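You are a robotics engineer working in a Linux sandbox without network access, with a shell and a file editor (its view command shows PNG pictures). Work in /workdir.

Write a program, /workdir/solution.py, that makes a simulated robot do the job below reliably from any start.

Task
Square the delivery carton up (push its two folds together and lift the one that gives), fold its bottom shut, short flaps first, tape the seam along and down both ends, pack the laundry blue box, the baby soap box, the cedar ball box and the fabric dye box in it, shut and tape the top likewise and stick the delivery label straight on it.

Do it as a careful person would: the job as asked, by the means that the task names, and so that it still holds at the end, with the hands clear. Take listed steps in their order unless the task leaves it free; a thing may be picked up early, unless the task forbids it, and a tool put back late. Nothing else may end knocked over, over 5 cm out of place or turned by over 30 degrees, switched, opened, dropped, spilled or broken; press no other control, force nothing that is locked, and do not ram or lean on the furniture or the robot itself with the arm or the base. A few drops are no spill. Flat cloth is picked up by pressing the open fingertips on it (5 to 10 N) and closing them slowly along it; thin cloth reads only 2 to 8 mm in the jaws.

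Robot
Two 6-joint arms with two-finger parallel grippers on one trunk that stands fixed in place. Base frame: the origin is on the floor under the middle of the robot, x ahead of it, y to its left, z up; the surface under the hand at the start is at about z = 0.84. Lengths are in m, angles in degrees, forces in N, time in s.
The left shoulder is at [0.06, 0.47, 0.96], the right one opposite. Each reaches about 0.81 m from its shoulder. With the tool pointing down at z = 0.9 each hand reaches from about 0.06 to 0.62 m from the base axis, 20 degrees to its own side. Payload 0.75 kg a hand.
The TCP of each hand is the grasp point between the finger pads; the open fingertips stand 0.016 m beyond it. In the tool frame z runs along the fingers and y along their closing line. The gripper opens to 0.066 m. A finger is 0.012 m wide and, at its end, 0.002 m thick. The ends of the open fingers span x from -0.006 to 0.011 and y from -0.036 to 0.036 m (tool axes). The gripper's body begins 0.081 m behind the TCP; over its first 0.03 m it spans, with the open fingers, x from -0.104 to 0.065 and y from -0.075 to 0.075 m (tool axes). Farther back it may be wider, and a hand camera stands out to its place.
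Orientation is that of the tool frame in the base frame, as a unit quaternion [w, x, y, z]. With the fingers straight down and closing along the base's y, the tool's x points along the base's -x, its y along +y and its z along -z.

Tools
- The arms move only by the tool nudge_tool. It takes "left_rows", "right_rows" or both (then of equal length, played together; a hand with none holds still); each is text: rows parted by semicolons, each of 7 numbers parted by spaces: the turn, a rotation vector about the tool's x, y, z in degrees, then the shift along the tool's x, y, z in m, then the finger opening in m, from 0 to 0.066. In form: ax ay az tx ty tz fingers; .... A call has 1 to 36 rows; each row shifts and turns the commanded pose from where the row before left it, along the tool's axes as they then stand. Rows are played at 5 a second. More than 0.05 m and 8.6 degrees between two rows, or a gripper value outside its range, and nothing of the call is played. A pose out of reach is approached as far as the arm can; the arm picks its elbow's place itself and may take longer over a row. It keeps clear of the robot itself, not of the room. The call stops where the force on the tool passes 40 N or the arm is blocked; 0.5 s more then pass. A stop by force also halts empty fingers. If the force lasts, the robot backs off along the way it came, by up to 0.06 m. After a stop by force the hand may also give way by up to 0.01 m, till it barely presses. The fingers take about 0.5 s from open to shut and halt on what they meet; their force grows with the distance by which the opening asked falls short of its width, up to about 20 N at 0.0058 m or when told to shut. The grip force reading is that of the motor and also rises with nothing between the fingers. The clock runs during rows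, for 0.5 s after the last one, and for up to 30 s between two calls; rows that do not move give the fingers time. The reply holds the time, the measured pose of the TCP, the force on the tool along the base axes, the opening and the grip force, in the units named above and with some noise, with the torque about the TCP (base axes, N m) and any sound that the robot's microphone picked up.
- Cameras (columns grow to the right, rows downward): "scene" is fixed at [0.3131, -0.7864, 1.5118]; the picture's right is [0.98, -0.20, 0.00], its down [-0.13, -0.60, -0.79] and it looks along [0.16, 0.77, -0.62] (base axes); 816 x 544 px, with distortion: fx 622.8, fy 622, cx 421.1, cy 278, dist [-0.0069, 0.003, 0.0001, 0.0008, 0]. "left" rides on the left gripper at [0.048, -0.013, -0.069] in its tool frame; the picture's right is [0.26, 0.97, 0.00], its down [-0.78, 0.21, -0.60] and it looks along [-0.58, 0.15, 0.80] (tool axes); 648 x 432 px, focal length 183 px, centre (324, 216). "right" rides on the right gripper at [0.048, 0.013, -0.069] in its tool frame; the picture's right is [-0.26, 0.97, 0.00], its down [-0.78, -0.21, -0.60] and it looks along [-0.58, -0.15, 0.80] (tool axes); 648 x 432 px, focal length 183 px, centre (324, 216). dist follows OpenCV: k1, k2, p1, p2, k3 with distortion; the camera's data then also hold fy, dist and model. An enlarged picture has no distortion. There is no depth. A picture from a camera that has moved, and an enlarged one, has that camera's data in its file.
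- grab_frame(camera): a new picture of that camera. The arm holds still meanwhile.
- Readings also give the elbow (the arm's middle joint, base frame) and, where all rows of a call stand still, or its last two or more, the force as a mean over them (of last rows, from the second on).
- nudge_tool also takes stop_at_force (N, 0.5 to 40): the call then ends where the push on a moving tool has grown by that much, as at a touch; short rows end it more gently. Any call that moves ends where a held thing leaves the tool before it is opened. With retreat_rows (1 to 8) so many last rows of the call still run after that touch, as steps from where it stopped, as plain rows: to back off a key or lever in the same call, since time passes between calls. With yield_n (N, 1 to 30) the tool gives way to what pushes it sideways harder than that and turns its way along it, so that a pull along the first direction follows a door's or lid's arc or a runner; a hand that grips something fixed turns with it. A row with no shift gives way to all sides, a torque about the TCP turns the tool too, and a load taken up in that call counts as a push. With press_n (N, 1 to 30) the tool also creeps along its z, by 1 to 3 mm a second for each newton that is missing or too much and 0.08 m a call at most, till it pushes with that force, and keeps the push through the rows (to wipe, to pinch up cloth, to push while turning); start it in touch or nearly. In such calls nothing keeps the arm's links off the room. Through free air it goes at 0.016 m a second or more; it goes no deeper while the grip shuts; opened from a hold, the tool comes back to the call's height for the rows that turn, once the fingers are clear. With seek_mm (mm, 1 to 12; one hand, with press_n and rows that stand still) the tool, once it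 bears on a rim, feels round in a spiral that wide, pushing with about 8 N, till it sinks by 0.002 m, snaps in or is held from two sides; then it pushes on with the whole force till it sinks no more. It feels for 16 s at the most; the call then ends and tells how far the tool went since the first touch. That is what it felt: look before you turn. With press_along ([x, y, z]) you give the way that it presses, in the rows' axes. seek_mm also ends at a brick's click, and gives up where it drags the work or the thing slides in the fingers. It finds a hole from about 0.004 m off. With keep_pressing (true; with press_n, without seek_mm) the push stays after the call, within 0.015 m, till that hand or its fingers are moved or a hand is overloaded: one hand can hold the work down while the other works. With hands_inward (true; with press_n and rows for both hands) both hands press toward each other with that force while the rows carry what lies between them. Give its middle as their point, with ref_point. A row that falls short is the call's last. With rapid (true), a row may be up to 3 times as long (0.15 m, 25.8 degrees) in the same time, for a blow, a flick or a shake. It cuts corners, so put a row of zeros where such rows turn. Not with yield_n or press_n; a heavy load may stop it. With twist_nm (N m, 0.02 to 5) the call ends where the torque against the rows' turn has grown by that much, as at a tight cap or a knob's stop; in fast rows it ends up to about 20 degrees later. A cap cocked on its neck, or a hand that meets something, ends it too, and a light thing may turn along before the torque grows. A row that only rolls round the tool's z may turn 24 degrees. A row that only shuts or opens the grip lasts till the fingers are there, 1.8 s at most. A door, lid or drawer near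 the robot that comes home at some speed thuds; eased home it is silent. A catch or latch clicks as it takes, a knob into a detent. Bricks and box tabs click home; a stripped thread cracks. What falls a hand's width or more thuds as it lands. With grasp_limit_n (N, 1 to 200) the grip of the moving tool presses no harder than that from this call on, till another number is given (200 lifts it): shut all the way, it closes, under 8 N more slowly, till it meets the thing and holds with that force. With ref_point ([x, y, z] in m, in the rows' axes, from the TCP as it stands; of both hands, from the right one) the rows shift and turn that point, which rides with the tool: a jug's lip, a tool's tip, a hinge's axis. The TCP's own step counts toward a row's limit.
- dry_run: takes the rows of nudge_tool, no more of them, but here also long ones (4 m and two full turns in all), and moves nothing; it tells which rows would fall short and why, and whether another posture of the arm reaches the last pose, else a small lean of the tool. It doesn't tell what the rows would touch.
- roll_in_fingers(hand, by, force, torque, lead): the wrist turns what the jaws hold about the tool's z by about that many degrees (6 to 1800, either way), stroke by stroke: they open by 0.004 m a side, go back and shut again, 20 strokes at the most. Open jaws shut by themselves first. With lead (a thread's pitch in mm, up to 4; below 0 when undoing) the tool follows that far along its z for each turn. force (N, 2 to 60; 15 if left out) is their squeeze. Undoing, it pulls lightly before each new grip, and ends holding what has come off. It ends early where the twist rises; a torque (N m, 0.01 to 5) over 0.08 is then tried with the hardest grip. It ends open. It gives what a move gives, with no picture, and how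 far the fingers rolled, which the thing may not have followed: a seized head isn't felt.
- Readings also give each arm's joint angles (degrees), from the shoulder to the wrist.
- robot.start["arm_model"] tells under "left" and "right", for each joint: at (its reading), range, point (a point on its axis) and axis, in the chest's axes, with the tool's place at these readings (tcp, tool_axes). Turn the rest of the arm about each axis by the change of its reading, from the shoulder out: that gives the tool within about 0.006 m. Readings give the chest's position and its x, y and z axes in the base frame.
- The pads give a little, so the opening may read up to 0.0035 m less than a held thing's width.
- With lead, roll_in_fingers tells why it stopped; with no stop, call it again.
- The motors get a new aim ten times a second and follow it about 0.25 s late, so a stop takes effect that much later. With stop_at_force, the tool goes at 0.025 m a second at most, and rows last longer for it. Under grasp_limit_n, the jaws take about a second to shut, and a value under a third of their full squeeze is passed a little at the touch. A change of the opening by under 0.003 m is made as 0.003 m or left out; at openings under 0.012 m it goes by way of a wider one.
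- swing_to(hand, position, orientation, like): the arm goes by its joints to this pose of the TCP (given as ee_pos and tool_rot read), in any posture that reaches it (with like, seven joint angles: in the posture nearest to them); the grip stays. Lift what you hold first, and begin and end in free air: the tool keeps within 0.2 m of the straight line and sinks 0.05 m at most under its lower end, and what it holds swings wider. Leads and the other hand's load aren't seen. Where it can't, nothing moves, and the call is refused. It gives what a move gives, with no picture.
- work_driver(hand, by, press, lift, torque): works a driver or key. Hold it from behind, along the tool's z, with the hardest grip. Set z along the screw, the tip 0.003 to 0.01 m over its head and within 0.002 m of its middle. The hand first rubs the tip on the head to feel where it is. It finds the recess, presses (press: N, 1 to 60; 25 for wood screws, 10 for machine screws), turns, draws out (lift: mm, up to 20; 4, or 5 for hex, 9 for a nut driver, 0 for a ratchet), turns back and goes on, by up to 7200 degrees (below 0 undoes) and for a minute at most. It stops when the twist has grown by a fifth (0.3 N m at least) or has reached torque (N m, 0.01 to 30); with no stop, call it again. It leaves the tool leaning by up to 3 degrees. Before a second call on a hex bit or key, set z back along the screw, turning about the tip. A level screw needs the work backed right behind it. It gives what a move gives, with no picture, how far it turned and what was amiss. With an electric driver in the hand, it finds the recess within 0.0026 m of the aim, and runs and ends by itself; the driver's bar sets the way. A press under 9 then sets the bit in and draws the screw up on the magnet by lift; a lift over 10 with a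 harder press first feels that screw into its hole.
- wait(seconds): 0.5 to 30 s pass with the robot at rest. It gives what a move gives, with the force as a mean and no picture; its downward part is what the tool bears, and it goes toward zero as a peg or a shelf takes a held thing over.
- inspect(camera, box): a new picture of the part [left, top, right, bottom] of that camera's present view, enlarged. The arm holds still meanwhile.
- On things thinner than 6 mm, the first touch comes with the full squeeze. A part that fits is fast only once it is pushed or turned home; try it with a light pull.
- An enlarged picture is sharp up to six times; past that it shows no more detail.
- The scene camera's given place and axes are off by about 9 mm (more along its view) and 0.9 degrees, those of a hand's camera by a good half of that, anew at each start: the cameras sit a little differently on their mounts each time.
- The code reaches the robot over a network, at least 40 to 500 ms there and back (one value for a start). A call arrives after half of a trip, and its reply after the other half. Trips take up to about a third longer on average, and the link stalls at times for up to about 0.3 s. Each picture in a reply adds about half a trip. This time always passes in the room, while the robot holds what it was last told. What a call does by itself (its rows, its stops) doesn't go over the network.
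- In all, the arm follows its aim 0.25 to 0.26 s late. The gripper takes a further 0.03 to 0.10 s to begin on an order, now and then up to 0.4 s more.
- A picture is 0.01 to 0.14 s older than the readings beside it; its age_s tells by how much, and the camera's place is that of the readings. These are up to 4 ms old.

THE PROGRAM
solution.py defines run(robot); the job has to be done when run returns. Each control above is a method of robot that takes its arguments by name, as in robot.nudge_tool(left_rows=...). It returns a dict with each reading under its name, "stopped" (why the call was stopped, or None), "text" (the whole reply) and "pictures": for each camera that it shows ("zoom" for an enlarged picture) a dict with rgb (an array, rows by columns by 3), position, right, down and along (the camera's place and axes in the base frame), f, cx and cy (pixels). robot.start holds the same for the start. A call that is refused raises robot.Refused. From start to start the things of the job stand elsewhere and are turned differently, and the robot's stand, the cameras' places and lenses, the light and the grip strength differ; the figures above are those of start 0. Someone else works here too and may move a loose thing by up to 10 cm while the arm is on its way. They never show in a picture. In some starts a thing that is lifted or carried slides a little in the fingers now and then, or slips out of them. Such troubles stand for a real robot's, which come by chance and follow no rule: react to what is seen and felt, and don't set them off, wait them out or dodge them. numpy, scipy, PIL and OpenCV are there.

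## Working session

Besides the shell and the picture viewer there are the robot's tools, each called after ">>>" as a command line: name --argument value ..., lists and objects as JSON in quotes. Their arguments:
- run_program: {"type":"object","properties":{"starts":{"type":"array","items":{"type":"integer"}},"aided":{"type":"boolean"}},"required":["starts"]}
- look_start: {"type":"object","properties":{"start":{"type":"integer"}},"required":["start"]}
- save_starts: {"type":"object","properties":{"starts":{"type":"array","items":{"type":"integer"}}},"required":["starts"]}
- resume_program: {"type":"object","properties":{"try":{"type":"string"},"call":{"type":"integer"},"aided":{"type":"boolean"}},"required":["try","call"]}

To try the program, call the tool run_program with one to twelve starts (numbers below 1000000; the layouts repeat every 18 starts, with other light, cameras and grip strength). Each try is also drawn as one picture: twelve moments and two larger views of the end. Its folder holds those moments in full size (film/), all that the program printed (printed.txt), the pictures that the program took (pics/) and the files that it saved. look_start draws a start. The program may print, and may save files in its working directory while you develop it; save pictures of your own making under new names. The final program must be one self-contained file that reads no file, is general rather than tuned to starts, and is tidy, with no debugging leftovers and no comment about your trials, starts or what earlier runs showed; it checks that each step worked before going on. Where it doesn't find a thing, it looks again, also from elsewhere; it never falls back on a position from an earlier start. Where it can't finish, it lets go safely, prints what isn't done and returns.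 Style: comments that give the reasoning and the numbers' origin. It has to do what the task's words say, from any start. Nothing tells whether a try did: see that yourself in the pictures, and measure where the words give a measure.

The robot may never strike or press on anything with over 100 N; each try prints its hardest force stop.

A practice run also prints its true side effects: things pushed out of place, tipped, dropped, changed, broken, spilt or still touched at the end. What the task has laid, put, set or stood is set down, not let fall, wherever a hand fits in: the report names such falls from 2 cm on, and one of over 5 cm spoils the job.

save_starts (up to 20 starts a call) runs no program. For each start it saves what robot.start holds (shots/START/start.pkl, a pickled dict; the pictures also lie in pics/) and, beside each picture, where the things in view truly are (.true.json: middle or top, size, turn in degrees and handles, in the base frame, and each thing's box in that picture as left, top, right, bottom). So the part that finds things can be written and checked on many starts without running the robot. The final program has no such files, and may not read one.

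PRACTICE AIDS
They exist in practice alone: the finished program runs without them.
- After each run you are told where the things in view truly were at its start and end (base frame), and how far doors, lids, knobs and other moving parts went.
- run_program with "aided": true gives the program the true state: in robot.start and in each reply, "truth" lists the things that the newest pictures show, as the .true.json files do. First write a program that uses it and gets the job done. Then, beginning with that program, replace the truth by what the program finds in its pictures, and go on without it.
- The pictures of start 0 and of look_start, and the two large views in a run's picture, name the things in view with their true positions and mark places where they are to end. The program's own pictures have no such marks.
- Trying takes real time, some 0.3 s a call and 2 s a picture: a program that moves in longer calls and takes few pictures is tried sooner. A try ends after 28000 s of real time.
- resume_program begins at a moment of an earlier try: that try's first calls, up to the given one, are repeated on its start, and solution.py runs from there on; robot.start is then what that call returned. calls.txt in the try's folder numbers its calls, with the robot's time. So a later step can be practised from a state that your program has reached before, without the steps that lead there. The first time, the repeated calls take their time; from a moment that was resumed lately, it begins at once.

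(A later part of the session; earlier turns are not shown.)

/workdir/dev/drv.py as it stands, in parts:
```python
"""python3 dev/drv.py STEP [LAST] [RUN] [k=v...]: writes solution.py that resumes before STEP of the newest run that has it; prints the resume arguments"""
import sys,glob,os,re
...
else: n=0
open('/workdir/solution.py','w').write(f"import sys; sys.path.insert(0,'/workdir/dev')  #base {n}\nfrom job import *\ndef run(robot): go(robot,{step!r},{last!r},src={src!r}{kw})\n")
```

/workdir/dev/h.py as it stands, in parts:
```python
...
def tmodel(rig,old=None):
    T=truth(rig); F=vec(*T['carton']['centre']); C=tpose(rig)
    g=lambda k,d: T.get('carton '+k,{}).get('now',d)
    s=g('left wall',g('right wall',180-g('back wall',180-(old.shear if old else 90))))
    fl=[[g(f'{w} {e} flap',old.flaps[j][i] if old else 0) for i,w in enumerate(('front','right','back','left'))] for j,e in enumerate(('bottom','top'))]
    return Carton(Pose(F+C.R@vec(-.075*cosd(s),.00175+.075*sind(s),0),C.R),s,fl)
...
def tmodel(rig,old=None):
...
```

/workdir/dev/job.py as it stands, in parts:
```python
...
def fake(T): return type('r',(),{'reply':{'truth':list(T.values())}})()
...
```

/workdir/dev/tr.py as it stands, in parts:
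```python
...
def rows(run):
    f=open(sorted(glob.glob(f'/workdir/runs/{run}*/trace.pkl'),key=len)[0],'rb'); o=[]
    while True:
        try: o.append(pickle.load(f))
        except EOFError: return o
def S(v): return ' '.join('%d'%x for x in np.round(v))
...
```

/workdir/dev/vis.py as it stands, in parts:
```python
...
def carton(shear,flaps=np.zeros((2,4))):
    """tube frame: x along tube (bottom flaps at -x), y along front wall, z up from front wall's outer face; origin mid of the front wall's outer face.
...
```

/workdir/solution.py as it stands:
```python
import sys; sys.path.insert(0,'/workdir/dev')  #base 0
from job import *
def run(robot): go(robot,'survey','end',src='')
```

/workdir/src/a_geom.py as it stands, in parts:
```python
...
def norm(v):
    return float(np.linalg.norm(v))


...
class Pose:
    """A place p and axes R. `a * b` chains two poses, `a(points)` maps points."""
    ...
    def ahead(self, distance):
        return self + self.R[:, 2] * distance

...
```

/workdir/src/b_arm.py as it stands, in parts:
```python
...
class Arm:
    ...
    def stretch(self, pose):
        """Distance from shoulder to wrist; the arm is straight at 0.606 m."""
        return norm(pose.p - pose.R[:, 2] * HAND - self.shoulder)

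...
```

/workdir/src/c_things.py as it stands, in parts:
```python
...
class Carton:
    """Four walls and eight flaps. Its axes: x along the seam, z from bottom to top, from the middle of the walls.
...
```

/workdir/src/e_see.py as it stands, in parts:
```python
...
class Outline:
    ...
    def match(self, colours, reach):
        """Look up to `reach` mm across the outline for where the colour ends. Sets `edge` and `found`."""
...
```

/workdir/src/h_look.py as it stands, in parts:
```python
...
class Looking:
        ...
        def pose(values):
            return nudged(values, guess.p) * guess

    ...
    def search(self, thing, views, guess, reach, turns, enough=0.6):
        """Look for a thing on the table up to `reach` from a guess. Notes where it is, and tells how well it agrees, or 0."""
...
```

```bash
cd /workdir; cat src/p_pack.py; cat src/q_label.py
```

```text
from o_turn import *
# ---------------------------------------------------------------- packing

SPREAD = -39  # where the long flaps rest after spreading
LEAN = 22  # the right hand holds a box leaning this far along it, so that its camera block fits in the carton
BOX_GRIP = 10  # N; both hands squeeze a box at once, and together no harder than one can
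FLOOR = 2 * CARD - LID


def right_grip(box):
    """The right tool in a box's axes: deep and near the middle, so that it keeps the box if that slides a little."""
    return tip(vec(0.009, 0, box.size[2] / 2 - 0.021), aim(180, 90 - LEAN))


class Packing:
    def spread_long_flaps(self):
        """The hand is as wide as the carton, so both long flaps are bent outward first, at once for balance.

        A finger's edge lies across each flap's rim and presses toward the crease, so that friction holds it there."""
        carton, rig, left, right = self.carton, self.rig, self.left, self.right

        def at(arm, angle, share, dip):
            if arm is left:
                flap, R, edge = carton.flap(FAR, angle), aim(carton.seam - 207, dip), vec(0.0155, -0.035, -0.008)
            else:
                flap, R, edge = carton.flap(NEAR, angle), aim(carton.seam - 90, 58), vec(0.0155, 0, -0.008)
            pose = Pose(flap((-0.082 * arm.side, FLAP, -CARD / 2)) - R @ edge, R)
            force = flap.R @ vec(0, -np.interp(-angle, (20, 65), (5, 1)), 0.76 * crease_force(-angle))
            return arm.pressing(pose, force * share)

        dip = next((dip for dip in range(50, 32, -3) if left.stretch(at(left, -45, 1, dip)) < REACH), 32)
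        inward = {arm: carton.pose.R[:, 1] * arm.side for arm in rig.arms}
        for arm in (right, left):
            self.travel(arm, at(arm, 0, 0, dip) + 0.025 * Z + 0.004 * inward[arm], OPEN)
        self.carton_stays()
        rig.settle(*rig.arms)
        rig.move({arm: at(arm, 0, 0, dip) + 0.003 * Z for arm in rig.arms}, speed=0.04)
        rig.move({arm: [at(arm, angle, 1, dip) for angle in sweep(0, -58)] for arm in rig.arms}, speed=0.05)
        self.dwell()
        rig.move({arm: [at(arm, angle, 0, dip) + 0.004 * Z for angle in sweep(-58, -30)] + [at(arm, -30, 0, dip) + 0.03 * Z]
                  for arm in rig.arms}, speed=0.08)
        carton.flaps[TOP, [FAR, NEAR]] = SPREAD

    def box_grip(self, box):
        """How the left hand takes the box: by its rear half, with the camera block trailing."""
        left = self.left
        others = self.blocks(without=box)
        options = []
        for flip, dip, skew, bank in itertools.product((0, 180), (50, 45, 55), (0, 8, -8, 16, -16), (0, 8, -8)):
            frame = box.pose * Pose(R=rot_z(flip))
            pose = tip(frame((-0.014, 0, box.size[2] / 2 - 0.021)), frame.R @ rot_x(bank) @ aim(skew, dip, 180))
            way = [pose + 0.07 * Z, pose + 0.035 * Z, pose]
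            for course in left.courses(way):
                gap = min(gap_to(left, q, others) for q in course)
                options.append((1000 * min(gap, 0.01) - abs(skew) / 6 - abs(bank) / 3 - abs(dip - 50) / 6
                                - 500 * max(0, max(map(left.stretch, way)) - REACH), frame, pose, course[0]))
        if not options:
            raise Trouble(f'the {box.name} is out of reach')
        _, box.pose, pose, like = max(options, key=lambda option: option[0])
        return pose, like

    def pick_box(self, box):
        rig, left = self.rig, self.left
        for _ in range(4):
            pose, like = self.box_grip(box)
            self.travel(left, pose + 0.07 * Z, OPEN, like)
            grip = box.pose.inv() * pose
            if self.stays(box, left):
                pose = box.pose * grip
                rig.move({left: pose + 0.03 * Z}, speed=0.1)
                rig.settle(left)
                if self.stays(box, left, 0.006):
                    break
                rig.move({left: pose + 0.07 * Z})
            self.find_box(box)
        else:
            raise Trouble(f'the {box.name} does not stay where it was seen')
        rig.move({left: pose}, speed=0.05)
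        self.grip_box(left, box)
        rig.move({left: pose + 0.07 * Z}, speed=0.08)

    def grip_box(self, arm, box):
        self.rig.move({arm: 0.0}, hold=5, grasp_limit_n=BOX_GRIP)
        if abs(arm.opening - box.size[1]) > 0.008:
            self.rig.move({arm: OPEN})
            raise Trouble(f'the {box.name} is not between the jaws')
        if box.holder:
            self.let_go(box)
        self.carry(arm, box, 0.06)

    def find_box(self, box):
        """Look for a box that has been moved, or has fallen and may have rolled onto another side."""
        views, near = [self.shot('scene')], box.pose.p
        for swerve in (0, 35, -35):
            views.append(self.watch(self.left, vec(*near[:2], TABLE), 0.3, swerve, 60))
            near = spot(views, box.colours, box.pose.p[:2] - 0.2, box.pose.p[:2] + 0.2, TABLE + 0.03, 0.04)
            tries = [Thing(box.name, box.colours, size) for size in (box.size, box.size[[0, 2, 1]])]
            before, box.pose = box.pose, None
            scores = [self.search(it, views, Pose(vec(*near[:2], self.support(near) + it.size[2] / 2)), 0.024, range(0, 180, 15))
                      for it in tries]
            box.pose = before
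            if max(scores):
                vars(box).update(vars(tries[int(scores[1] > scores[0] + 0.05)]))
                return
        raise Trouble(f'the {box.name} was not found')

    def handing_place(self, box):
        """Where both hands reach the box: as near the open carton's middle as can be, in case it falls."""
        carton, left, right = self.carton, self.left, self.right
        blocks = self.blocks()
        for along, across, pitch, toward in itertools.product(np.arange(0.03, 0.2, 0.015), (0.015, 0.04), (-10, 0, 12, 25, 40),
                                                              (-85, -78, -95, -65)):
            height = HINGE[1] + FLAP + 0.05 + box.size[0] / 2 * sind(abs(pitch))
            place = Pose(carton.pose((along, across, height)), rot_z(toward) @ rot_y(pitch))
            ways = {left: [place * box.in_hand.inv()], right: [(place * right_grip(box)).ahead(-back) for back in (0, 0.06)]}
            if all(max(map(arm.stretch, way)) < REACH and any(gap_to(arm, course[0], blocks) > 0.025 for course in arm.courses(way))
                   for arm, way in ways.items()):
                return place
        self.put_box_back(box)

    def put_box_back(self, box):
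        self.set_down(box, box.pose, OPEN)
        raise Trouble(f'the {box.name} did not sit well in the left hand')

    def hand_over(self, box):
        """Only the right arm reaches down into the carton, so it takes the box from the left hand."""
        rig, left, right = self.rig, self.left, self.right
        for _ in range(3):
            place, before = self.handing_place(box), box.in_hand
            self.travel(left, place * before.inv())
            rig.settle(left)
            self.travel(right, (place * right_grip(box)).ahead(-0.06), OPEN, like=vec(60, 0, 90, 0, 90, 10))
            if self.see_held(box, self.shots('left', 'right')) and norm(turn_of(before.R.T @ box.in_hand.R)) < 12:
                break
            self.see_held(box, [self.watch(right, place.p, 0.25, 20, 20), *self.shots('left', 'scene')])
        else:
            self.put_box_back(box)
        take = left.pose * box.in_hand * right_grip(box)
        rig.move({right: take.ahead(-0.035)}, speed=0.06)
        rig.settle(right)
        rig.move({right: take}, speed=0.04)
        self.grip_box(right, box)
        rig.move({left: [OPEN, left.goal - box.pose.R[:, 0] * 0.05, left.goal - box.pose.R[:, 0] * 0.13 + 0.03 * Z]})

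    def stow(self, box, end, side):
        """Set the box down in a quarter of the carton. The hand leans toward the middle both ways."""
        carton, rig, right = self.carton, self.rig, self.right

        def at(x, y, height):
            """However the box has swung in the jaws, the hand keeps its lean; the lowest corner is at that height."""
            R = rot_x(18 * side) @ rot_z(90 + 90 * end) @ right_grip(box).R
            corners = box.in_hand(box.parts[0]) @ R.T
            return carton.pose * Pose(vec(x * end, y * side, FLOOR + height) - vec(*corners.mean(0)[:2], corners[:, 2].min()), R)

        self.travel(right, at(0.04, 0.02, 0.1), like=vec(40, 0, 90, 0, 90, -13 + 90 * end))
        self.carton_stays()
        self.see_held(box, self.shots('right', 'left'))
        way = [at(0.04, 0.02, 0.1), at(0.046, 0.027, 0.05)]
        rig.move({right: way[1]}, speed=0.08)
        rig.settle(right)
        # If the arm is held back, the box stands on one that has fallen in; there is room for that under the lid.
        for y, height in ((0.031, 0.025), (0.034, 0.006)):
            rig.move({right: at(0.046, y, height)}, speed=0.04)
            if right.pose.p[2] > right.goal.p[2] + 0.007:
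                rig.move({right: right.pose - 0.002 * Z}, speed=0.04)
                break
        self.let_go(box)
        rig.move({right: float(box.size[1] + 0.008)}, hold=2)
        rig.move({right: way[::-1]}, speed=0.08)

    def pack(self, box, end, side):
        if not box.holder:
            self.pick_box(box)
        if box.holder is self.left:
            self.hand_over(box)
        self.stow(box, end, side)
        self.account_for(box)

    def account_for(self, box):
        """After a box has left the hands: it is in the carton, and needs no place any more, or else on the table."""
        for arm in self.rig.arms:
            self.rig.move({arm: OPEN}, grasp_limit_n=200)
        if self.is_packed(box):
            box.pose = None
        else:
            self.find_box(box)

    def is_packed(self, box):
        """Whether a fifth of a box's top, by its colour, shows within the carton from above."""
        carton = self.carton
        points = carton.pose([(x, y, FLOOR + 0.03) for x in np.arange(-0.1, 0.101, 0.005) for y in np.arange(-0.065, 0.066, 0.005)])
        for swerve in (None, 0, 40):
            view = self.shot('right') if swerve is None else self.watch(self.right, carton.pose.p, 0.26, swerve, 78)
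            shown = likeness(view.sample(view.pixels(points)), box.colours)[view.sees(points, carton.blocks())]
            print('packed', box.name, (shown > 0.5).sum() * 0.005 ** 2 / (box.size[0] * box.size[1]))
            if (shown > 0.5).sum() * 0.005 ** 2 > box.size[0] * box.size[1] / 5:
                return True
        return False
from p_pack import *
# ---------------------------------------------------------------- the label

PINCH = 0.012  # how far onto the label the fingertips go
LABEL_Y = 0.036  # its place on the lid, from the seam
LEVEL_JAWS = vec(-65, 25, 95, 90, 45, -20)  # the left arm's posture, in which it need not flip its wrist on the way


class Labelling:
    def put_label(self):
        if not len(self.held['left']):
            self.take_label()
        self.stick_label()

    def is_labelled(self):
        if self.label.pose or len(self.held['left']):
            return False
        self.label.pose = self.carton.pose * Pose((0, LABEL_Y, LID + 0.001))
        self.see(self.label, self.right, 0.27, 60)
        skew = wrap(heading(self.label.pose.R[:, 0]) - self.carton.seam, 180)
        print('label skew', skew)
        if abs(skew) > 8:
            raise Trouble(f'the label sticks {abs(skew):.0f} degrees askew')
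        return True

    def take_label(self):
        """Pinch the end that stands out over the feeder. The hand dips so that its rail clears the board."""
        self.see(self.label, self.left)
        rig, left, label = self.rig, self.left, self.label.pose
        at = tip(label((PINCH - LABEL[0] / 2, 0, 0)), label.R @ aim(0, 18, 90))
        self.travel(left, at + label.R @ vec(-0.035, 0, 0.012), 0.022, LEVEL_JAWS)
        rig.move({left: at + label.R @ vec(-0.022, 0, 0)})
        rig.settle(left)
        rig.move({left: [at, 0.0]}, speed=0.04, hold=2)
        rig.move({left: [at + label.R @ vec(*step) for step in ((-0.01, 0, 0.02), (-0.07, 0, 0.06), (-0.13, 0, 0.1))]},
                 speed=0.05)
        view, place = self.shot('scene'), label([(x, y, 0) for x in (-0.02, 0, 0.02, 0.04) for y in (-0.03, 0, 0.03)])
        if likeness(view.sample(view.pixels(place)), ['white'])[view.sees(place)].sum() > 6:
            raise Trouble('the label has stayed on its feeder')
        self.label.pose = None
        self.held['left'] = aim(0, 18, 90).T @ vec(0.085, 0, -0.05) + vec((-0.04, 0, TIP), (0.04, 0, TIP))

    def stick_label(self):
        """The label goes lengthwise on the near long flap, as the instruction sheet shows it.

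        Its free end hangs 50 mm down, 85 mm ahead of the fingers. That end is set down first and the hand sinks
        backward. The right fingers keep it in place while the left ones slide off the glue, and press it down all
        over; wiping would drag the carton along."""
        carton, rig, left, right = self.carton, self.rig, self.left, self.right

        def holding(x, height):
            return tip(carton.pose((x, LABEL_Y, LID + height)), aim(carton.seam - 180, 22, 90))

        def dab(x, height, force=0):
            return right.pressing(tip(carton.pose((x, LABEL_Y, LID + 0.003 + height)), aim(carton.seam, 55)), -force * Z)

        def press(*places):
            rig.move({right: [pose for x in places for pose in (dab(x, 0.012), dab(x, 0, 7), dab(x, 0, 7), dab(x, 0.012))]},
                     speed=0.04)

        self.travel(left, holding(0.028, 0.085), like=LEVEL_JAWS)
        self.travel(right, dab(-0.095, 0.07), 0.054, vec(20, 20, 80, 30, 95, -115))
        self.carton_stays()
        rig.move({left: holding(0.028, 0.062)})
        rig.settle(left)
        rig.move({left: [holding(0.028, 0.048), holding(0.038, 0.028), holding(0.043, 0.011)]}, speed=0.03)
        rig.move({right: dab(-0.047, 0.04)})
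        rig.settle(right)
        press(-0.047, -0.028, -0.009)
        rig.move({right: dab(-0.009, 0, 6)}, speed=0.04)
        rig.move({left: [0.008, holding(0.07, 0.011), holding(0.13, 0.04)]}, speed=0.03)
        self.held['left'] = ()
        rig.move({right: dab(-0.009, 0.012)}, speed=0.04)
        press(0.009, 0.028, 0.047)
        rig.move({right: 0.016})
        press(0.047, 0.028, 0.009, -0.009, -0.028, -0.047)
        rig.move({right: dab(-0.047, 0.06)})
```

```bash
cd /workdir; cat src/e_see.py
```

```text
from d_ways import *
# ---------------------------------------------------------------- pictures

# Colours as log(red/green) and log(blue/green), measured in pictures: the ends of the stretch that each takes up from
# light to shade, and how far it scatters. Then its least and most brightness; the table's white reads 180 to 255.
COLOURS = {
    'card': ((0.11, -0.22), (0.2, -0.33), 0.085, 22, 240),
    'tan': ((0.12, -0.25), (0.12, -0.25), 0.14, 60, 240),  # card, before a camera's cast is known
    'tape': ((0.29, -0.47), (0.43, -0.95), 0.12, 20, 240),
    'red': ((0.55, 0.02), (1.25, -0.12), 0.17, 20, 240),
    'blue': ((-0.33, 0.45), (-0.9, 0.85), 0.17, 20, 240),
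    'pink': ((0.22, 0.16), (0.7, 0.42), 0.1, 30, 255),
    'green': ((-0.3, -0.25), (-0.8, -0.8), 0.15, 20, 240),
    'purple': ((0.17, 0.38), (0.45, 0.85), 0.12, 20, 255),
    'grey': ((-0.1, 0.09), (-0.12, 0.13), 0.075, 40, 150),
    'white': ((-0.02, 0.01), (-0.02, 0.02), 0.09, 140, 300),
    'dark': ((0, 0), (0, 0), 1.0, 1, 70),
}
CARD_TINT = vec(0.125, 0, -0.24)  # how card reads in a camera without a cast


def likeness(rgb, names):
    """From 0 to 1: how much colours look like one of those named."""
    log = np.log(rgb + 4)
    chroma, bright = log[..., ::2] - log[..., 1:2], rgb.mean(-1)
    best = 0
    for name in names:
        start, end, scatter, darkest, brightest = COLOURS[name]
        way = vec(*end) - start
        off = chroma - start
        off = off - np.clip(off @ way / (way @ way + 1e-9), 0, 1)[..., None] * way
        lit = np.clip((bright / darkest - 0.8) / 0.3, 0, 1) * np.clip((1.1 - bright / brightest) / 0.2, 0, 1)
        best = np.maximum(best, lit / (1 + ((off * off).sum(-1) / scatter ** 2) ** 2))
    return best


def nudged(change, about):
    """The small motion given as a shift in mm and a turn in degrees about a point."""
    return Pose(change[:3] / 1000).turned(change[3:], about + change[:3] / 1000) if change.any() else Pose()


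class View:
    """A picture, where its camera truly was, and what of the robot stood in its way."""

    def __init__(self, picture, rig, camera):
        self.camera, self.arm = camera, {arm.name: arm for arm in rig.arms}.get(camera)
        self.rig, self.states = rig, {arm: (arm.read, arm.opening) for arm in rig.arms}
        self.told = Pose(picture['position'], np.column_stack([picture[key] for key in ('right', 'down', 'along')]))
        if self.arm:
            self.told = self.arm.forward(self.arm.read, self.arm.drawn).inv() * self.told
        self.focal = vec(picture['f'], picture.get('fy', picture['f']))
        self.centre, self.lens = vec(picture['cx'], picture['cy']) - 0.5, picture.get('dist')
        self.raw = cv2.GaussianBlur(picture['rgb'].astype(np.float32), (0, 0), 0.7)
        self.size = vec(*self.raw.shape[1::-1])
        self.update()

    def placed(self, mount, error=None, base=None):
        """The camera's pose, if it sits off by `mount`, its arm's readings lack `error` and the arm stands at `base`."""
        pose = nudged(mount, self.told.p) * self.told
        return self.arm.forward(self.states[self.arm][0] + error, base) * pose if self.arm else pose

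    def update(self):
        """Work out colours, pose and hidden parts from the calibration as it now stands."""
        gains = np.float32(self.rig.tints[self.camera])
        self.rgb = np.minimum(self.raw * gains, 255 * gains.min())  # what is overexposed stays white
        self.pose = self.placed(self.arm.mount, self.arm.error) if self.arm else self.placed(self.rig.mount)
        self.hidden = np.concatenate([arm.solid(read + arm.error, opening)[-6 if arm is self.arm else 0:]
                                      for arm, (read, opening) in self.states.items()])

    def pixels(self, points, pose=None):
        pose = pose or self.pose
        seen = (points - pose.p) @ pose.R
        flat = seen[..., :2] / np.maximum(seen[..., 2:], 1e-3)
        if self.lens is not None:
            (k1, k2, p1, p2, k3), r = self.lens, np.minimum((flat * flat).sum(-1, keepdims=True), 2)
            flat = flat * (1 + r * (k1 + r * (k2 + r * k3)) + 2 * (flat @ vec(p2, p1))[..., None]) + r * vec(p2, p1)
        return self.centre + self.focal * flat

    def inside(self, pixels):
        return ((pixels > 3) & (pixels < self.size - 4)).all(-1)

    def sees(self, points, blocks=()):
        hidden = np.concatenate([self.hidden, blocks]) if len(blocks) else self.hidden
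        return self.inside(self.pixels(points)) & ~ray_hits(self.pose.p, points, hidden, 0.99)

    def sample(self, pixels, image=None):
        flat = pixels.reshape(-1, pixels.shape[-2], 2).astype(np.float32)
        values = cv2.remap(self.rgb if image is None else image, flat, None, cv2.INTER_LINEAR, borderMode=cv2.BORDER_REPLICATE)
        return values.reshape(pixels.shape[:-1] + values.shape[2:])


class Outline:
    """Points along the outline of some blocks as a camera sees it, each with the way out of it in the picture."""

    def __init__(self, view, blocks, others=(), step=0.008):
        ends = np.array([(8 * i + a, 8 * i + b) for i in range(len(blocks)) for a, b in EDGES])
        corners = blocks.reshape(-1, 3)
        counts = (np.linalg.norm(corners[ends[:, 0]] - corners[ends[:, 1]], axis=1) / step + 0.3).astype(int)
        self.ends = np.repeat(ends, counts, 0)
        self.share = np.concatenate([(np.arange(n) + 0.5) / n for n in counts if n])[:, None]
        points, along = self.on(blocks), corners[self.ends[:, 1]] - corners[self.ends[:, 0]]
        eye = view.pose.p
        out = np.cross(along, points - eye)
        out /= np.linalg.norm(out, axis=1, keepdims=True) + 1e-12
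        inward = ray_hits(eye, points + out * 0.0003, blocks)
        keep = inward != ray_hits(eye, points - out * 0.0003, blocks)
        out[inward] *= -1
        keep[keep] = ~ray_hits(eye, (points + out * 0.006)[keep], blocks)
        # Edges that are seen end on, or one behind the other, must not count many times over.
        first = np.unique(view.pixels(points[keep]) // 2.5, axis=0, return_index=True)[1]
        keep[keep] = np.isin(np.arange(keep.sum()), first)
        self.whole = keep.sum()
        for margin in (-0.003, 0.003):
            keep[keep] = view.sees((points + out * margin)[keep], others)
        self.view, self.ends, self.share, self.points, self.out = view, self.ends[keep], self.share[keep], points[keep], out[keep]
        at = view.pixels(self.points)
        normal = (view.pixels(self.points + along[keep] * 0.001) - at)[:, ::-1] * (1, -1)
        normal /= np.linalg.norm(normal, axis=1, keepdims=True) + 1e-12
        across = ((view.pixels(self.points + self.out * 0.001) - at) * normal).sum(1)
        self.at, self.normal, self.scale = at, normal * np.sign(across)[:, None], np.abs(across) + 1e-3  # px a mm

    def on(self, blocks):
        corners = blocks.reshape(-1, 3)
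        return corners[self.ends[:, 0]] * (1 - self.share) + corners[self.ends[:, 1]] * self.share

    def match(self, colours, reach):
        """Look up to `reach` mm across the outline for where the colour ends. Sets `edge` and `found`."""
        if not len(self.at):
            self.edge, self.found = self.at, np.zeros(0, bool)
            return self
        limit = np.clip(reach * self.scale, 2, 40)[:, None]
        steps = np.arange(-math.ceil(limit.max()) - 4, math.ceil(limit.max()) + 4.1, 0.5)
        line = self.at[:, None] + self.normal[:, None] * steps[:, None]
        rgb = sum(self.view.sample(line + (self.normal[:, ::-1] * (k, -k))[:, None]) for k in (-1.5, 0, 1.5)) / 3
        like = gaussian_filter1d(likeness(rgb, colours), 1.5, axis=1)
        drop = like[:, 4:-12] - like[:, 12:-4]
        best = (drop * (1 - 0.3 * np.abs(steps[8:-8]) / limit) * (np.abs(steps[8:-8]) <= limit)).argmax(1)
        rows = np.arange(len(best))
        # The edge itself is where the colour is halfway between those on either side.
        near = rgb[rows[:, None], best[:, None] + np.arange(3, 14)]
        change = near[:, :2].mean(1) - near[:, -2:].mean(1)
        share = ((near - near[:, -2:].mean(1)[:, None]) * change[:, None]).sum(2) / ((change ** 2).sum(1)[:, None] + 1e-9)
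        offset = steps[best + 8] - 2.75 + 0.5 * np.clip(share, 0, 1).sum(1)
        self.edge, self.found = self.at + self.normal * offset[:, None], drop[rows, best] > 0.4
        return self

    def misses(self, points, pose=None):
        """How many pixels the found edges lie outside these points."""
        return ((self.edge - self.view.pixels(points, pose)) * self.normal).sum(1)[self.found]


def solve(misses, values, spread, prior, tolerance):
    """Least squares that outliers pull little at. `misses` gives pixels; `spread` is how sure the prior is."""
    for _ in range(3):
        now = misses(values)
        slopes = np.array([(misses(values + step) - now) * 100 for step in np.diag(spread / 100)]).T
        # Neighbouring points of an outline err alike, so each counts as if it were good to 1.5 px only.
        weight = 1 / (1 + (now / tolerance) ** 2) / max(1.5, tolerance) ** 2
        firmness = slopes.T * weight @ slopes + np.eye(len(values))
        values = values - spread * np.linalg.solve(firmness, slopes.T @ (weight * now) + (values - prior) / spread)
    return values


def fit(views, shape, prior, spread, colours, others=(), reaches=(14, 8, 4, 3), step=0.008):
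    """Find the values for which the blocks `shape(values)` have the outline that the views show.

    Returns them, and the share of the visible outline that lies on an edge of the right colour."""
    count = len(prior)
    # Each camera may still be a little off: by 1 mm on a hand, and by 2.5 mm over the scene.
    spread = np.r_[spread, np.repeat([0.001 if view.arm else 0.0025 for view in views], 3)]
    prior = values = np.r_[prior, np.zeros(3 * len(views))]
    for reach in reaches:
        blocks = shape(values[:count])
        outlines = [Outline(view, blocks, others, step).match(colours, reach) for view in views]

        def misses(values):
            blocks = shape(values[:count])
            return np.concatenate([outline.misses(outline.on(blocks) + shift)
                                   for outline, shift in zip(outlines, values[count:].reshape(-1, 3))])

        values = solve(misses, values, spread, prior, max(0.6, reach / 6))
    return values[:count], (np.abs(misses(values)) < 1.3).sum() / max(sum(len(o.at) for o in outlines), 25)


def sweep_for(views, blocks, colours, reach, turns, others=(), step=0.008):
    """For each turn, the motion on the table that brings the blocks' outline best onto their colour; best first."""
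    middle = blocks.mean((0, 1))
    line = np.arange(-round(reach / step), round(reach / step) + 1) * step
    shifts = np.array([(x, y, 0) for x in line for y in line])
    maps = [cv2.GaussianBlur(likeness(view.rgb, colours).astype(np.float32), (0, 0), 1.5) for view in views]
    found = []
    for angle in turns:
        motion, score = Pose().turned(angle * Z, middle), -0.1 * np.linalg.norm(shifts, axis=1)
        for view, image in zip(views, maps):
            outline = Outline(view, motion(blocks), others, step * 2)
            for side in (-1, 1) if len(outline.at) > 3 else ():
                at = view.pixels(outline.points + side * outline.out * step * 0.8 + shifts[:, None])
                score = score - side * (view.sample(at, image) * view.inside(at)).sum(1) / outline.whole
        found.append((score.max(), motion + shifts[score.argmax()]))
    return [motion for _, motion in sorted(found, key=lambda pair: -pair[0])]


def spot(views, colours, corner, far_corner, height, size):
    """Where, at that height between two corners, a patch of about that size has most of the colours."""
    xs, ys = (np.arange(a, b, 0.008) for a, b in zip(corner, far_corner))
    points = np.array([(x, y, height) for x in xs for y in ys])
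    total, count = 0, 1.0
    for view in views:
        seen = view.sees(points)
        total, count = total + seen * likeness(view.sample(view.pixels(points)), colours), count + seen
    score = cv2.blur((total / count).reshape(len(xs), len(ys)), (round(size / 0.008),) * 2)
    return points[score.argmax()]
```

```bash
cd /workdir; cat > dev/build.py <<'EOF'
"""python3 dev/build.py: src/*.py without the dev hooks -> solution.py"""
import glob,re,subprocess
text=open('/workdir/src/HEAD.txt').read()
for f in sorted(glob.glob('/workdir/src/*.py')):
    t=re.sub(r'\Afrom \w+ import \*\n','\n\n',open(f).read()); text+=t
text=re.sub(r"\n    def (seen|seen_carton|troubled)\(self.*\n        pass\n",'',text)
text=re.sub(r"^ +(self\.(note|log|seen|seen_carton|troubled)\(|print\(f?'(refused|calibrated|tape'|packed|label skew|! \{goal\}: not yet)).*\n",'',text,flags=re.M)
text=text.replace("'! ","'")
open('/workdir/solution.py','w').write(text)
compile(text,'solution.py','exec')
print(len(text.splitlines()),'lines;',sum(len(l)>120 for l in text.splitlines()),'over 120'); print(*re.findall(r'.*print\(.*',text),sep='\n')
EOF
cat > src/HEAD.txt <<'EOF'
"""Squares a flat carton up, shuts and tapes its bottom, packs four boxes in it, shuts and tapes its top, and labels it.

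The arms are soft, and neither their readings nor the cameras' places can be trusted as given. So the program first
calibrates both on the flat carton. From then on it keeps a model of every thing, fitted to the outlines in its
pictures, and plans each move on that. Pushes are set by how far the command lies beyond what is touched, since the
force readings are mostly friction. After each step it looks whether that has worked, and if not, does it again.

Lengths are in m, angles in degrees and forces in N. The sizes of the things were measured in pictures.
"""
EOF
python3 dev/build.py; which pyflakes black flake8 pycodestyle autopep8 2>/dev/null; python3 -c "import pyflakes" ; cd dev; python3 tr.py 118_start39 255 268 | cut -c1-200;  python3 tr.py 118_start40 282 295 | cut -c1-200
```

```text
2448 lines; 60 over 120
            print('Even after three strips, the tape does not show everywhere.')
            print(f'{goal}: {trouble}')
                print(f'get clear: {trouble}')
        print(f'Stopped, because {trouble}. Not done: {", ".join(step[0] for step in steps)}.')
        print(f'Not all is cleared away, because {trouble}.')
255 dC 1 -1 0 / -0.3 0.1 0.5 sh93 90 94 90 94 | L 83 -63 9 | ro 60 -3 13 ax 0 -1 defl -8 -4 9
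256 dC 1 -1 0 / -0.3 0.1 0.5 sh93 90 94 90 94 | L 83 -63 9 | ro 74 -3 13 ax 1 -1 defl -5 -4 10 rip
257 dC 1 -1 0 / -0.3 0.1 0.5 sh93 90 94 90 94 | L 83 -63 9 | ro 81 -3 13 ax 0 -1 defl -7 -3 10
258 dC 1 -1 0 / -0.3 0.1 0.5 sh93 90 94 90 94 | L 83 -63 9 | ro 92 -6 13 ax 1 -2 defl -8 -4 10 rip
259 dC 1 -1 0 / -0.3 0.1 0.5 sh93 90 94 90 94 | L 83 -63 9 | ro 103 -4 13 ax 0 -1 defl -7 -4 10
260 dC 1 -1 0 / -0.3 0.1 0.5 sh93 90 94 90 94 | L 83 -63 9 | ro 103 -4 13 ax 0 -1 defl -7 -4 10
261 dC 1 -1 0 / -0.3 0.1 0.5 sh93 90 94 90 94 | L 83 -63 9 | ro 103 -4 13 ax 0 -1 defl -7 -4 10
262 dC 1 -1 0 / -0.2 -0.0 0.2 sh93 90 94 90 94 | L 83 -63 9 | ro 120 -4 13 ax 0 0 defl 5 1 -7
263 dC 1 -1 0 / -0.2 -0.0 0.2 sh93 90 94 90 94 | L 83 -63 9 | ro 131 -5 10 ax 0 0 defl 4 1 -7
264 dC 1 -1 0 / -0.2 -0.0 0.2 sh93 90 94 90 94 | L 83 -63 9 | ro 133 -5 -27 ax 0 1 defl 0 0 -10
265 dC 1 -1 0 / -0.2 -0.0 0.2 sh93 90 94 90 94 | L 83 -63 9 | ro 135 -5 -24 ax 0 0 defl 1 0 -10
266 dC 1 -1 0 / -0.3 -0.1 0.2 sh93 90 94 90 94 | L 84 -63 9 | ro 127 -6 -36 ax -1 2 defl 7 1 -32 rip o far: 1, the hardest at 40 N  in row 2 (right hand): the force on the tool passed its limit at 40 
267 dC 0 -1 0 / -0.4 -0.2 0.6 sh93 90 94 90 94 | L 85 -64 10 | ro 134 39 86 ax -1 3 defl 5 -3 -9 snap o far: 1, the hardest at 40 N
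268 dC -1 -1 0 / -0.4 -0.1 0.4 sh93 90 94 90 94 | L 85 -61 51 | ro 134 44 87 ax -1 3 defl 5 -2 -8 o far: 1, the hardest at 40 N
282 dC 3 0 1 / -0.8 0.8 0.3 sh93 90 90 90 90 | L 89 -64 9 | ro 66 -6 13 ax 1 -1 defl -6 -2 9
283 dC 4 2 2 / -1.2 1.5 0.3 sh93 90 90 90 90 | L 87 -65 8 | ro 76 -7 13 ax 1 0 defl -6 -2 9 rip
284 dC 6 2 3 / -1.7 2.1 0.3 sh93 90 90 90 90 | L 85 -67 8 | ro 83 -9 12 ax 1 0 defl -6 -2 9
285 dC 7 3 3 / -2.0 2.8 0.2 sh93 90 90 90 90 | L 83 -68 9 | ro 92 -8 13 ax 1 1 defl -4 -1 9 rip
286 dC 7 3 3 / -2.1 2.8 0.3 sh93 90 90 90 90 | L 83 -68 9 | ro 92 -8 13 ax 2 1 defl -4 -1 9
287 dC 7 3 3 / -2.1 2.7 0.2 sh93 90 90 90 90 | L 83 -68 8 | ro 92 -8 13 ax 1 1 defl -4 -1 9
288 dC -5 -5 -1 / 1.5 -2.8 0.4 sh93 90 90 90 90 | L 92 -61 9 | ro 127 1 10 ax 1 0 defl 5 -1 -8
289 dC -5 -5 -1 / 1.5 -2.8 0.4 sh93 90 90 90 90 | L 92 -61 9 | ro 136 0 8 ax 0 0 defl 3 -1 -8
290 dC -5 -5 -1 / 1.5 -2.8 0.4 sh93 90 90 90 90 | L 92 -61 9 | ro 139 0 -24 ax 1 0 defl 1 -1 -11
291 dC -5 -5 -1 / 1.5 -2.8 0.4 sh93 90 90 90 90 | L 92 -61 9 | ro 142 -1 -24 ax 1 0 defl 2 -1 -9
292 dC -5 -5 -1 / 1.5 -3.0 0.4 sh93 90 90 90 90 | L 92 -61 9 | ro 127 -2 -36 ax 1 2 defl 2 -3 -31 o far: 1, the hardest at 40 N  in row 2 (right hand): the force on the tool passed its limit at 40 N (
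293 dC -5 -5 -1 / 1.5 -3.0 0.4 sh93 90 90 90 90 | L 92 -61 9 | ro 131 25 -55 ax 1 4 defl 5 -23 -152 o far: 2, the hardest at 40 N  in row 5 (right hand): the force on the tool passed its limit at 40 N
294 dC -5 -5 -1 / 1.5 -3.0 0.4 sh93 90 90 90 90 | L 92 -61 9 | ro 136 74 66 ax 1 5 defl 3 -2 -12 snap o far: 2, the hardest at 40 N
295 dC -5 -5 -1 / 1.5 -3.0 0.4 sh93 90 90 90 90 | L 94 -60 61 | ro 136 73 68 ax 1 5 defl 3 -1 -9 o far: 2, the hardest at 40 NTraceback (most recent call last):
  File "<string>", line 1, in <module>
    import pyflakes
ModuleNotFoundError: No module named 'pyflakes'
```

```bash
cd /workdir/dev; cat > /tmp/ff.py <<'EOF'
import sys; sys.path.insert(0,'/workdir/dev')
from tr import *
for d in sorted(sum([glob.glob(f'/workdir/runs/{a}*') for a in sys.argv[1:]],[])):
  T={}
  for l in open(d+'/texts.txt'):
    m=re.match(r'#(\d+) ',l)
    if m: T[int(m[1])]=l
  A=Arm('right'); o=[]
  for r in rows(d[14:]):
    if not r['carton'] or not r['gun'] or r['n'] not in T: continue
    B=Carton(Pose(*r['carton'][:2]),*r['carton'][2:]); R=Pose(*r['arms'][1][:2]); ro=B.pose.inv()((R*Pose(*r['gun']))(ROLLER))
    m=re.search(r'right_contact_force: (\[.*?\])',T[r['n']])
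    if m and .12<ro[0]<.15 and abs(ro[1])<.02 and ro[2]<LID-.005: 
        o.append((A.stretch(R),norm(eval(m[1])),eval(m[1]),re.search(r'right_joint angles: (\[.*?\])',T[r['n']])[1],B.pose.p.round(3),round(B.seam),R.p[2]))
  for hi in (1,0):
    p=[x for x in o if (x[4][2]>.93)==hi]
    if p: x=max(p,key=lambda x:x[1]); print(d[14:],hi,'stretch %.3f..%.3f'%(min(x[0] for x in p),max(x[0] for x in p)),'F %.0f'%x[1],*x[2:6])
EOF
python3 /tmp/ff.py 118; grep "^#266" ../runs/118_start39/texts.txt | cut -c1-900
```

```text
118_start36 1 stretch 0.536..0.550 F 31 [-2.8, 29.5, -7.3] [87.7, 43.8, 0.0, 63.3, 80.1, -56.9, 26.5] [ 0.373 -0.148  0.966] 120
118_start36 0 stretch 0.483..0.497 F 27 [-6.4, 22.8, -12.4] [96.8, 41.3, 0.0, 83.9, 66.7, -57.8, 48.1] [ 0.336 -0.123  0.892] 134
118_start38 1 stretch 0.533..0.546 F 28 [-0.1, 27.6, -7.1] [83.7, 41.4, 0.0, 67.5, 77.4, -55.8, 28.6] [ 0.414 -0.155  0.967] 120
118_start38 0 stretch 0.476..0.491 F 25 [-4.2, 22.1, -11.7] [91.1, 39.1, 0.0, 87.4, 62.0, -57.6, 51.4] [ 0.386 -0.132  0.893] 134
118_start39 1 stretch 0.543..0.561 F 30 [-0.4, 28.4, -9.5] [86.0, 44.8, 0.0, 62.0, 82.1, -56.5, 20.3] [ 0.378 -0.136  0.966] 121
118_start39 0 stretch 0.501..0.514 F 26 [-6.7, 22.3, -11.3] [95.8, 42.4, 0.0, 79.6, 69.5, -56.5, 40.1] [ 0.335 -0.098  0.893] 136
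118_start40 1 stretch 0.537..0.552 F 23 [-3.0, -22.2, -3.0] [81.4, 45.7, 0.0, 60.1, 77.9, -55.6, 22.9] [ 0.431 -0.17   0.967] 118
118_start40 0 stretch 0.454..0.464 F 24 [-1.5, 19.7, -13.3] [84.1, 36.3, 0.0, 93.6, 54.7, -56.3, 52.3] [ 0.436 -0.173  0.892] 131
118_start46 1 stretch 0.535..0.547 F 31 [0.0, 29.4, -9.1] [83.0, 42.4, 0.0, 66.4, 73.2, -51.9, 28.5] [ 0.419 -0.154  0.966] 120
118_start46 0 stretch 0.506..0.521 F 30 [-4.8, 26.6, -13.1] [88.6, 45.7, 0.0, 76.6, 63.3, -54.4, 44.1] [ 0.398 -0.131  0.892] 129
118_start47 1 stretch 0.531..0.548 F 29 [-2.8, 28.1, -8.2] [86.2, 42.3, 0.0, 65.4, 81.0, -56.2, 23.1] [ 0.38  -0.152  0.966] 120
118_start47 0 stretch 0.490..0.503 F 26 [-6.5, 22.4, -11.4] [95.8, 41.2, 0.0, 82.7, 68.3, -56.6, 43.4] [ 0.336 -0.117  0.893] 134
118_start50 1 stretch 0.497..0.513 F 25 [-1.4, 23.3, -8.5] [83.9, 34.7, 0.0, 79.4, 72.4, -56.7, 35.0] [ 0.413 -0.182  0.965] 121
118_start50 0 stretch 0.452..0.464 F 24 [-5.0, 20.1, -11.8] [92.1, 34.6, 0.0, 94.6, 65.1, -62.0, 51.3] [ 0.381 -0.176  0.891] 131
118_start53 1 stretch 0.515..0.526 F 18 [1.8, -18.3, -1.6] [91.9, 42.3, 0.0, 72.3, 72.5, -62.9, 35.8] [ 0.367 -0.155  0.968] 125
118_start53 0 stretch 0.494..0.504 F 28 [-8.6, 23.7, -12.0] [98.9, 42.4, 0.0, 81.6, 64.3, -61.6, 45.5] [ 0.328 -0.117  0.893] 134
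#266 t: 478.4 | left_ee_pos: [0.3893, -0.0171, 1.0371] | left_contact_force: [-4.6, 2.8, 0.8] | left_opening: 0.0 | left_joint angles: [39.7, 26.9, 0.0, 82.1, 78.9, 57.2, -102.4] | right_ee_pos: [0.2672, 0.1734, 1.0136] | right_contact_force: [0.1, -16.3, -3.6] | right_opening: 0.0111 | right_joint angles: [86.3, 46.5, 0.0, 60.7, 85.8, -56.0, 17.6] | right joints allow a turn about the tool's z of: [150.0, -190.0] | heard: rip | stops so far: 1, the hardest at 40 N | stopped in row 2 (right hand): the force on the tool passed its limit at 40 N (the readings are from after the stop); the commanded pose is now the measured one
```

```bash
cd /workdir/dev; awk '/== turn/,/== spread/' ../runs/118_start40/log.txt | cut -c1-150; cat > /tmp/tt.py <<'EOF'
import sys; sys.path.insert(0,'/workdir/dev')
from tr import *
a,b=map(int,sys.argv[2:4]); old=None
for r in rows(sys.argv[1]):
    if not r['carton']: continue
    B=Carton(Pose(*r['carton'][:2]),*r['carton'][2:]); t=old=tmodel(fake(r['truth']),old) or old
    if not a<=r['n']<=b: continue
    L,R=[Pose(x[0],x[1]) for x in r['arms']]; Lg,Rg=[Pose(x[2],x[3]) for x in r['arms']]; Ti=t.pose.inv()
    print(r['n'],'C',S(t.pose.p*1000),'x',np.round(t.pose.R[:,0],2),'z',np.round(t.pose.R[:,2],2),'| L',S(Ti(L.ahead(TIP).p)*1000),'d',S(Ti.R@(Lg.p-L.p)*1000),'| R',S(Ti(R.ahead(TIP).p)*1000),'d',S(Ti.R@(Rg.p-R.p)*1000),*[h[7:40] for h in r['heard']])
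EOF
```

```text
== turn call 437 t=604 made 433
[445] see carton 0.82 [442 -175 967] s 120 sh 92 [84 90 86 87] err [-0.5 0.1 0.7] -0.3 -0.2 [-6 0 -4 -3]
[467] see carton 0.78 [439 -172 967] s 130 sh 86 [91 90 92 88] err [0.4 -0.9 74.2] -0.3 -1.0 [90 89 93 87]
! turn the carton over: not yet
[484] see carton 0.68 [438 -167 966] s 121 sh 87 [90 90 91 89] err [1. 0.2 73.8] -0.1 -0.6 [90 89 91 88]
[494] see carton 0.70 [437 -169 966] s 121 sh 86 [92 91 95 89] err [0.2 -1.5 73.9] 0.3 -1.5 [92 89 95 88]
[517] see carton 0.85 [439 -172 966] s 130 sh 93 [88 90 87 89] err [0.5 -0.8 0. ] -0.2 0.3 [-2 0 -3 -1]
! turn the carton over: not yet
[534] see carton 0.86 [441 -167 966] s 123 sh 93 [89 90 87 89] err [0.9 -0.7 0.1] -0.1 0.5 [-1 0 -3 -1]
[544] see carton 0.79 [440 -166 967] s 123 sh 93 [85 90 86 88] err [-0.8 0.6 0.9] -0.1 0.1 [-6 0 -4 -2]
[567] see carton 0.75 [439 -173 892] s 130 sh 89 [1 2 2 3] err [0.8 -0.5 -0.6] 0.4 1.6 [1 0 2 1]
== spread call 567 t=772 made 563
```

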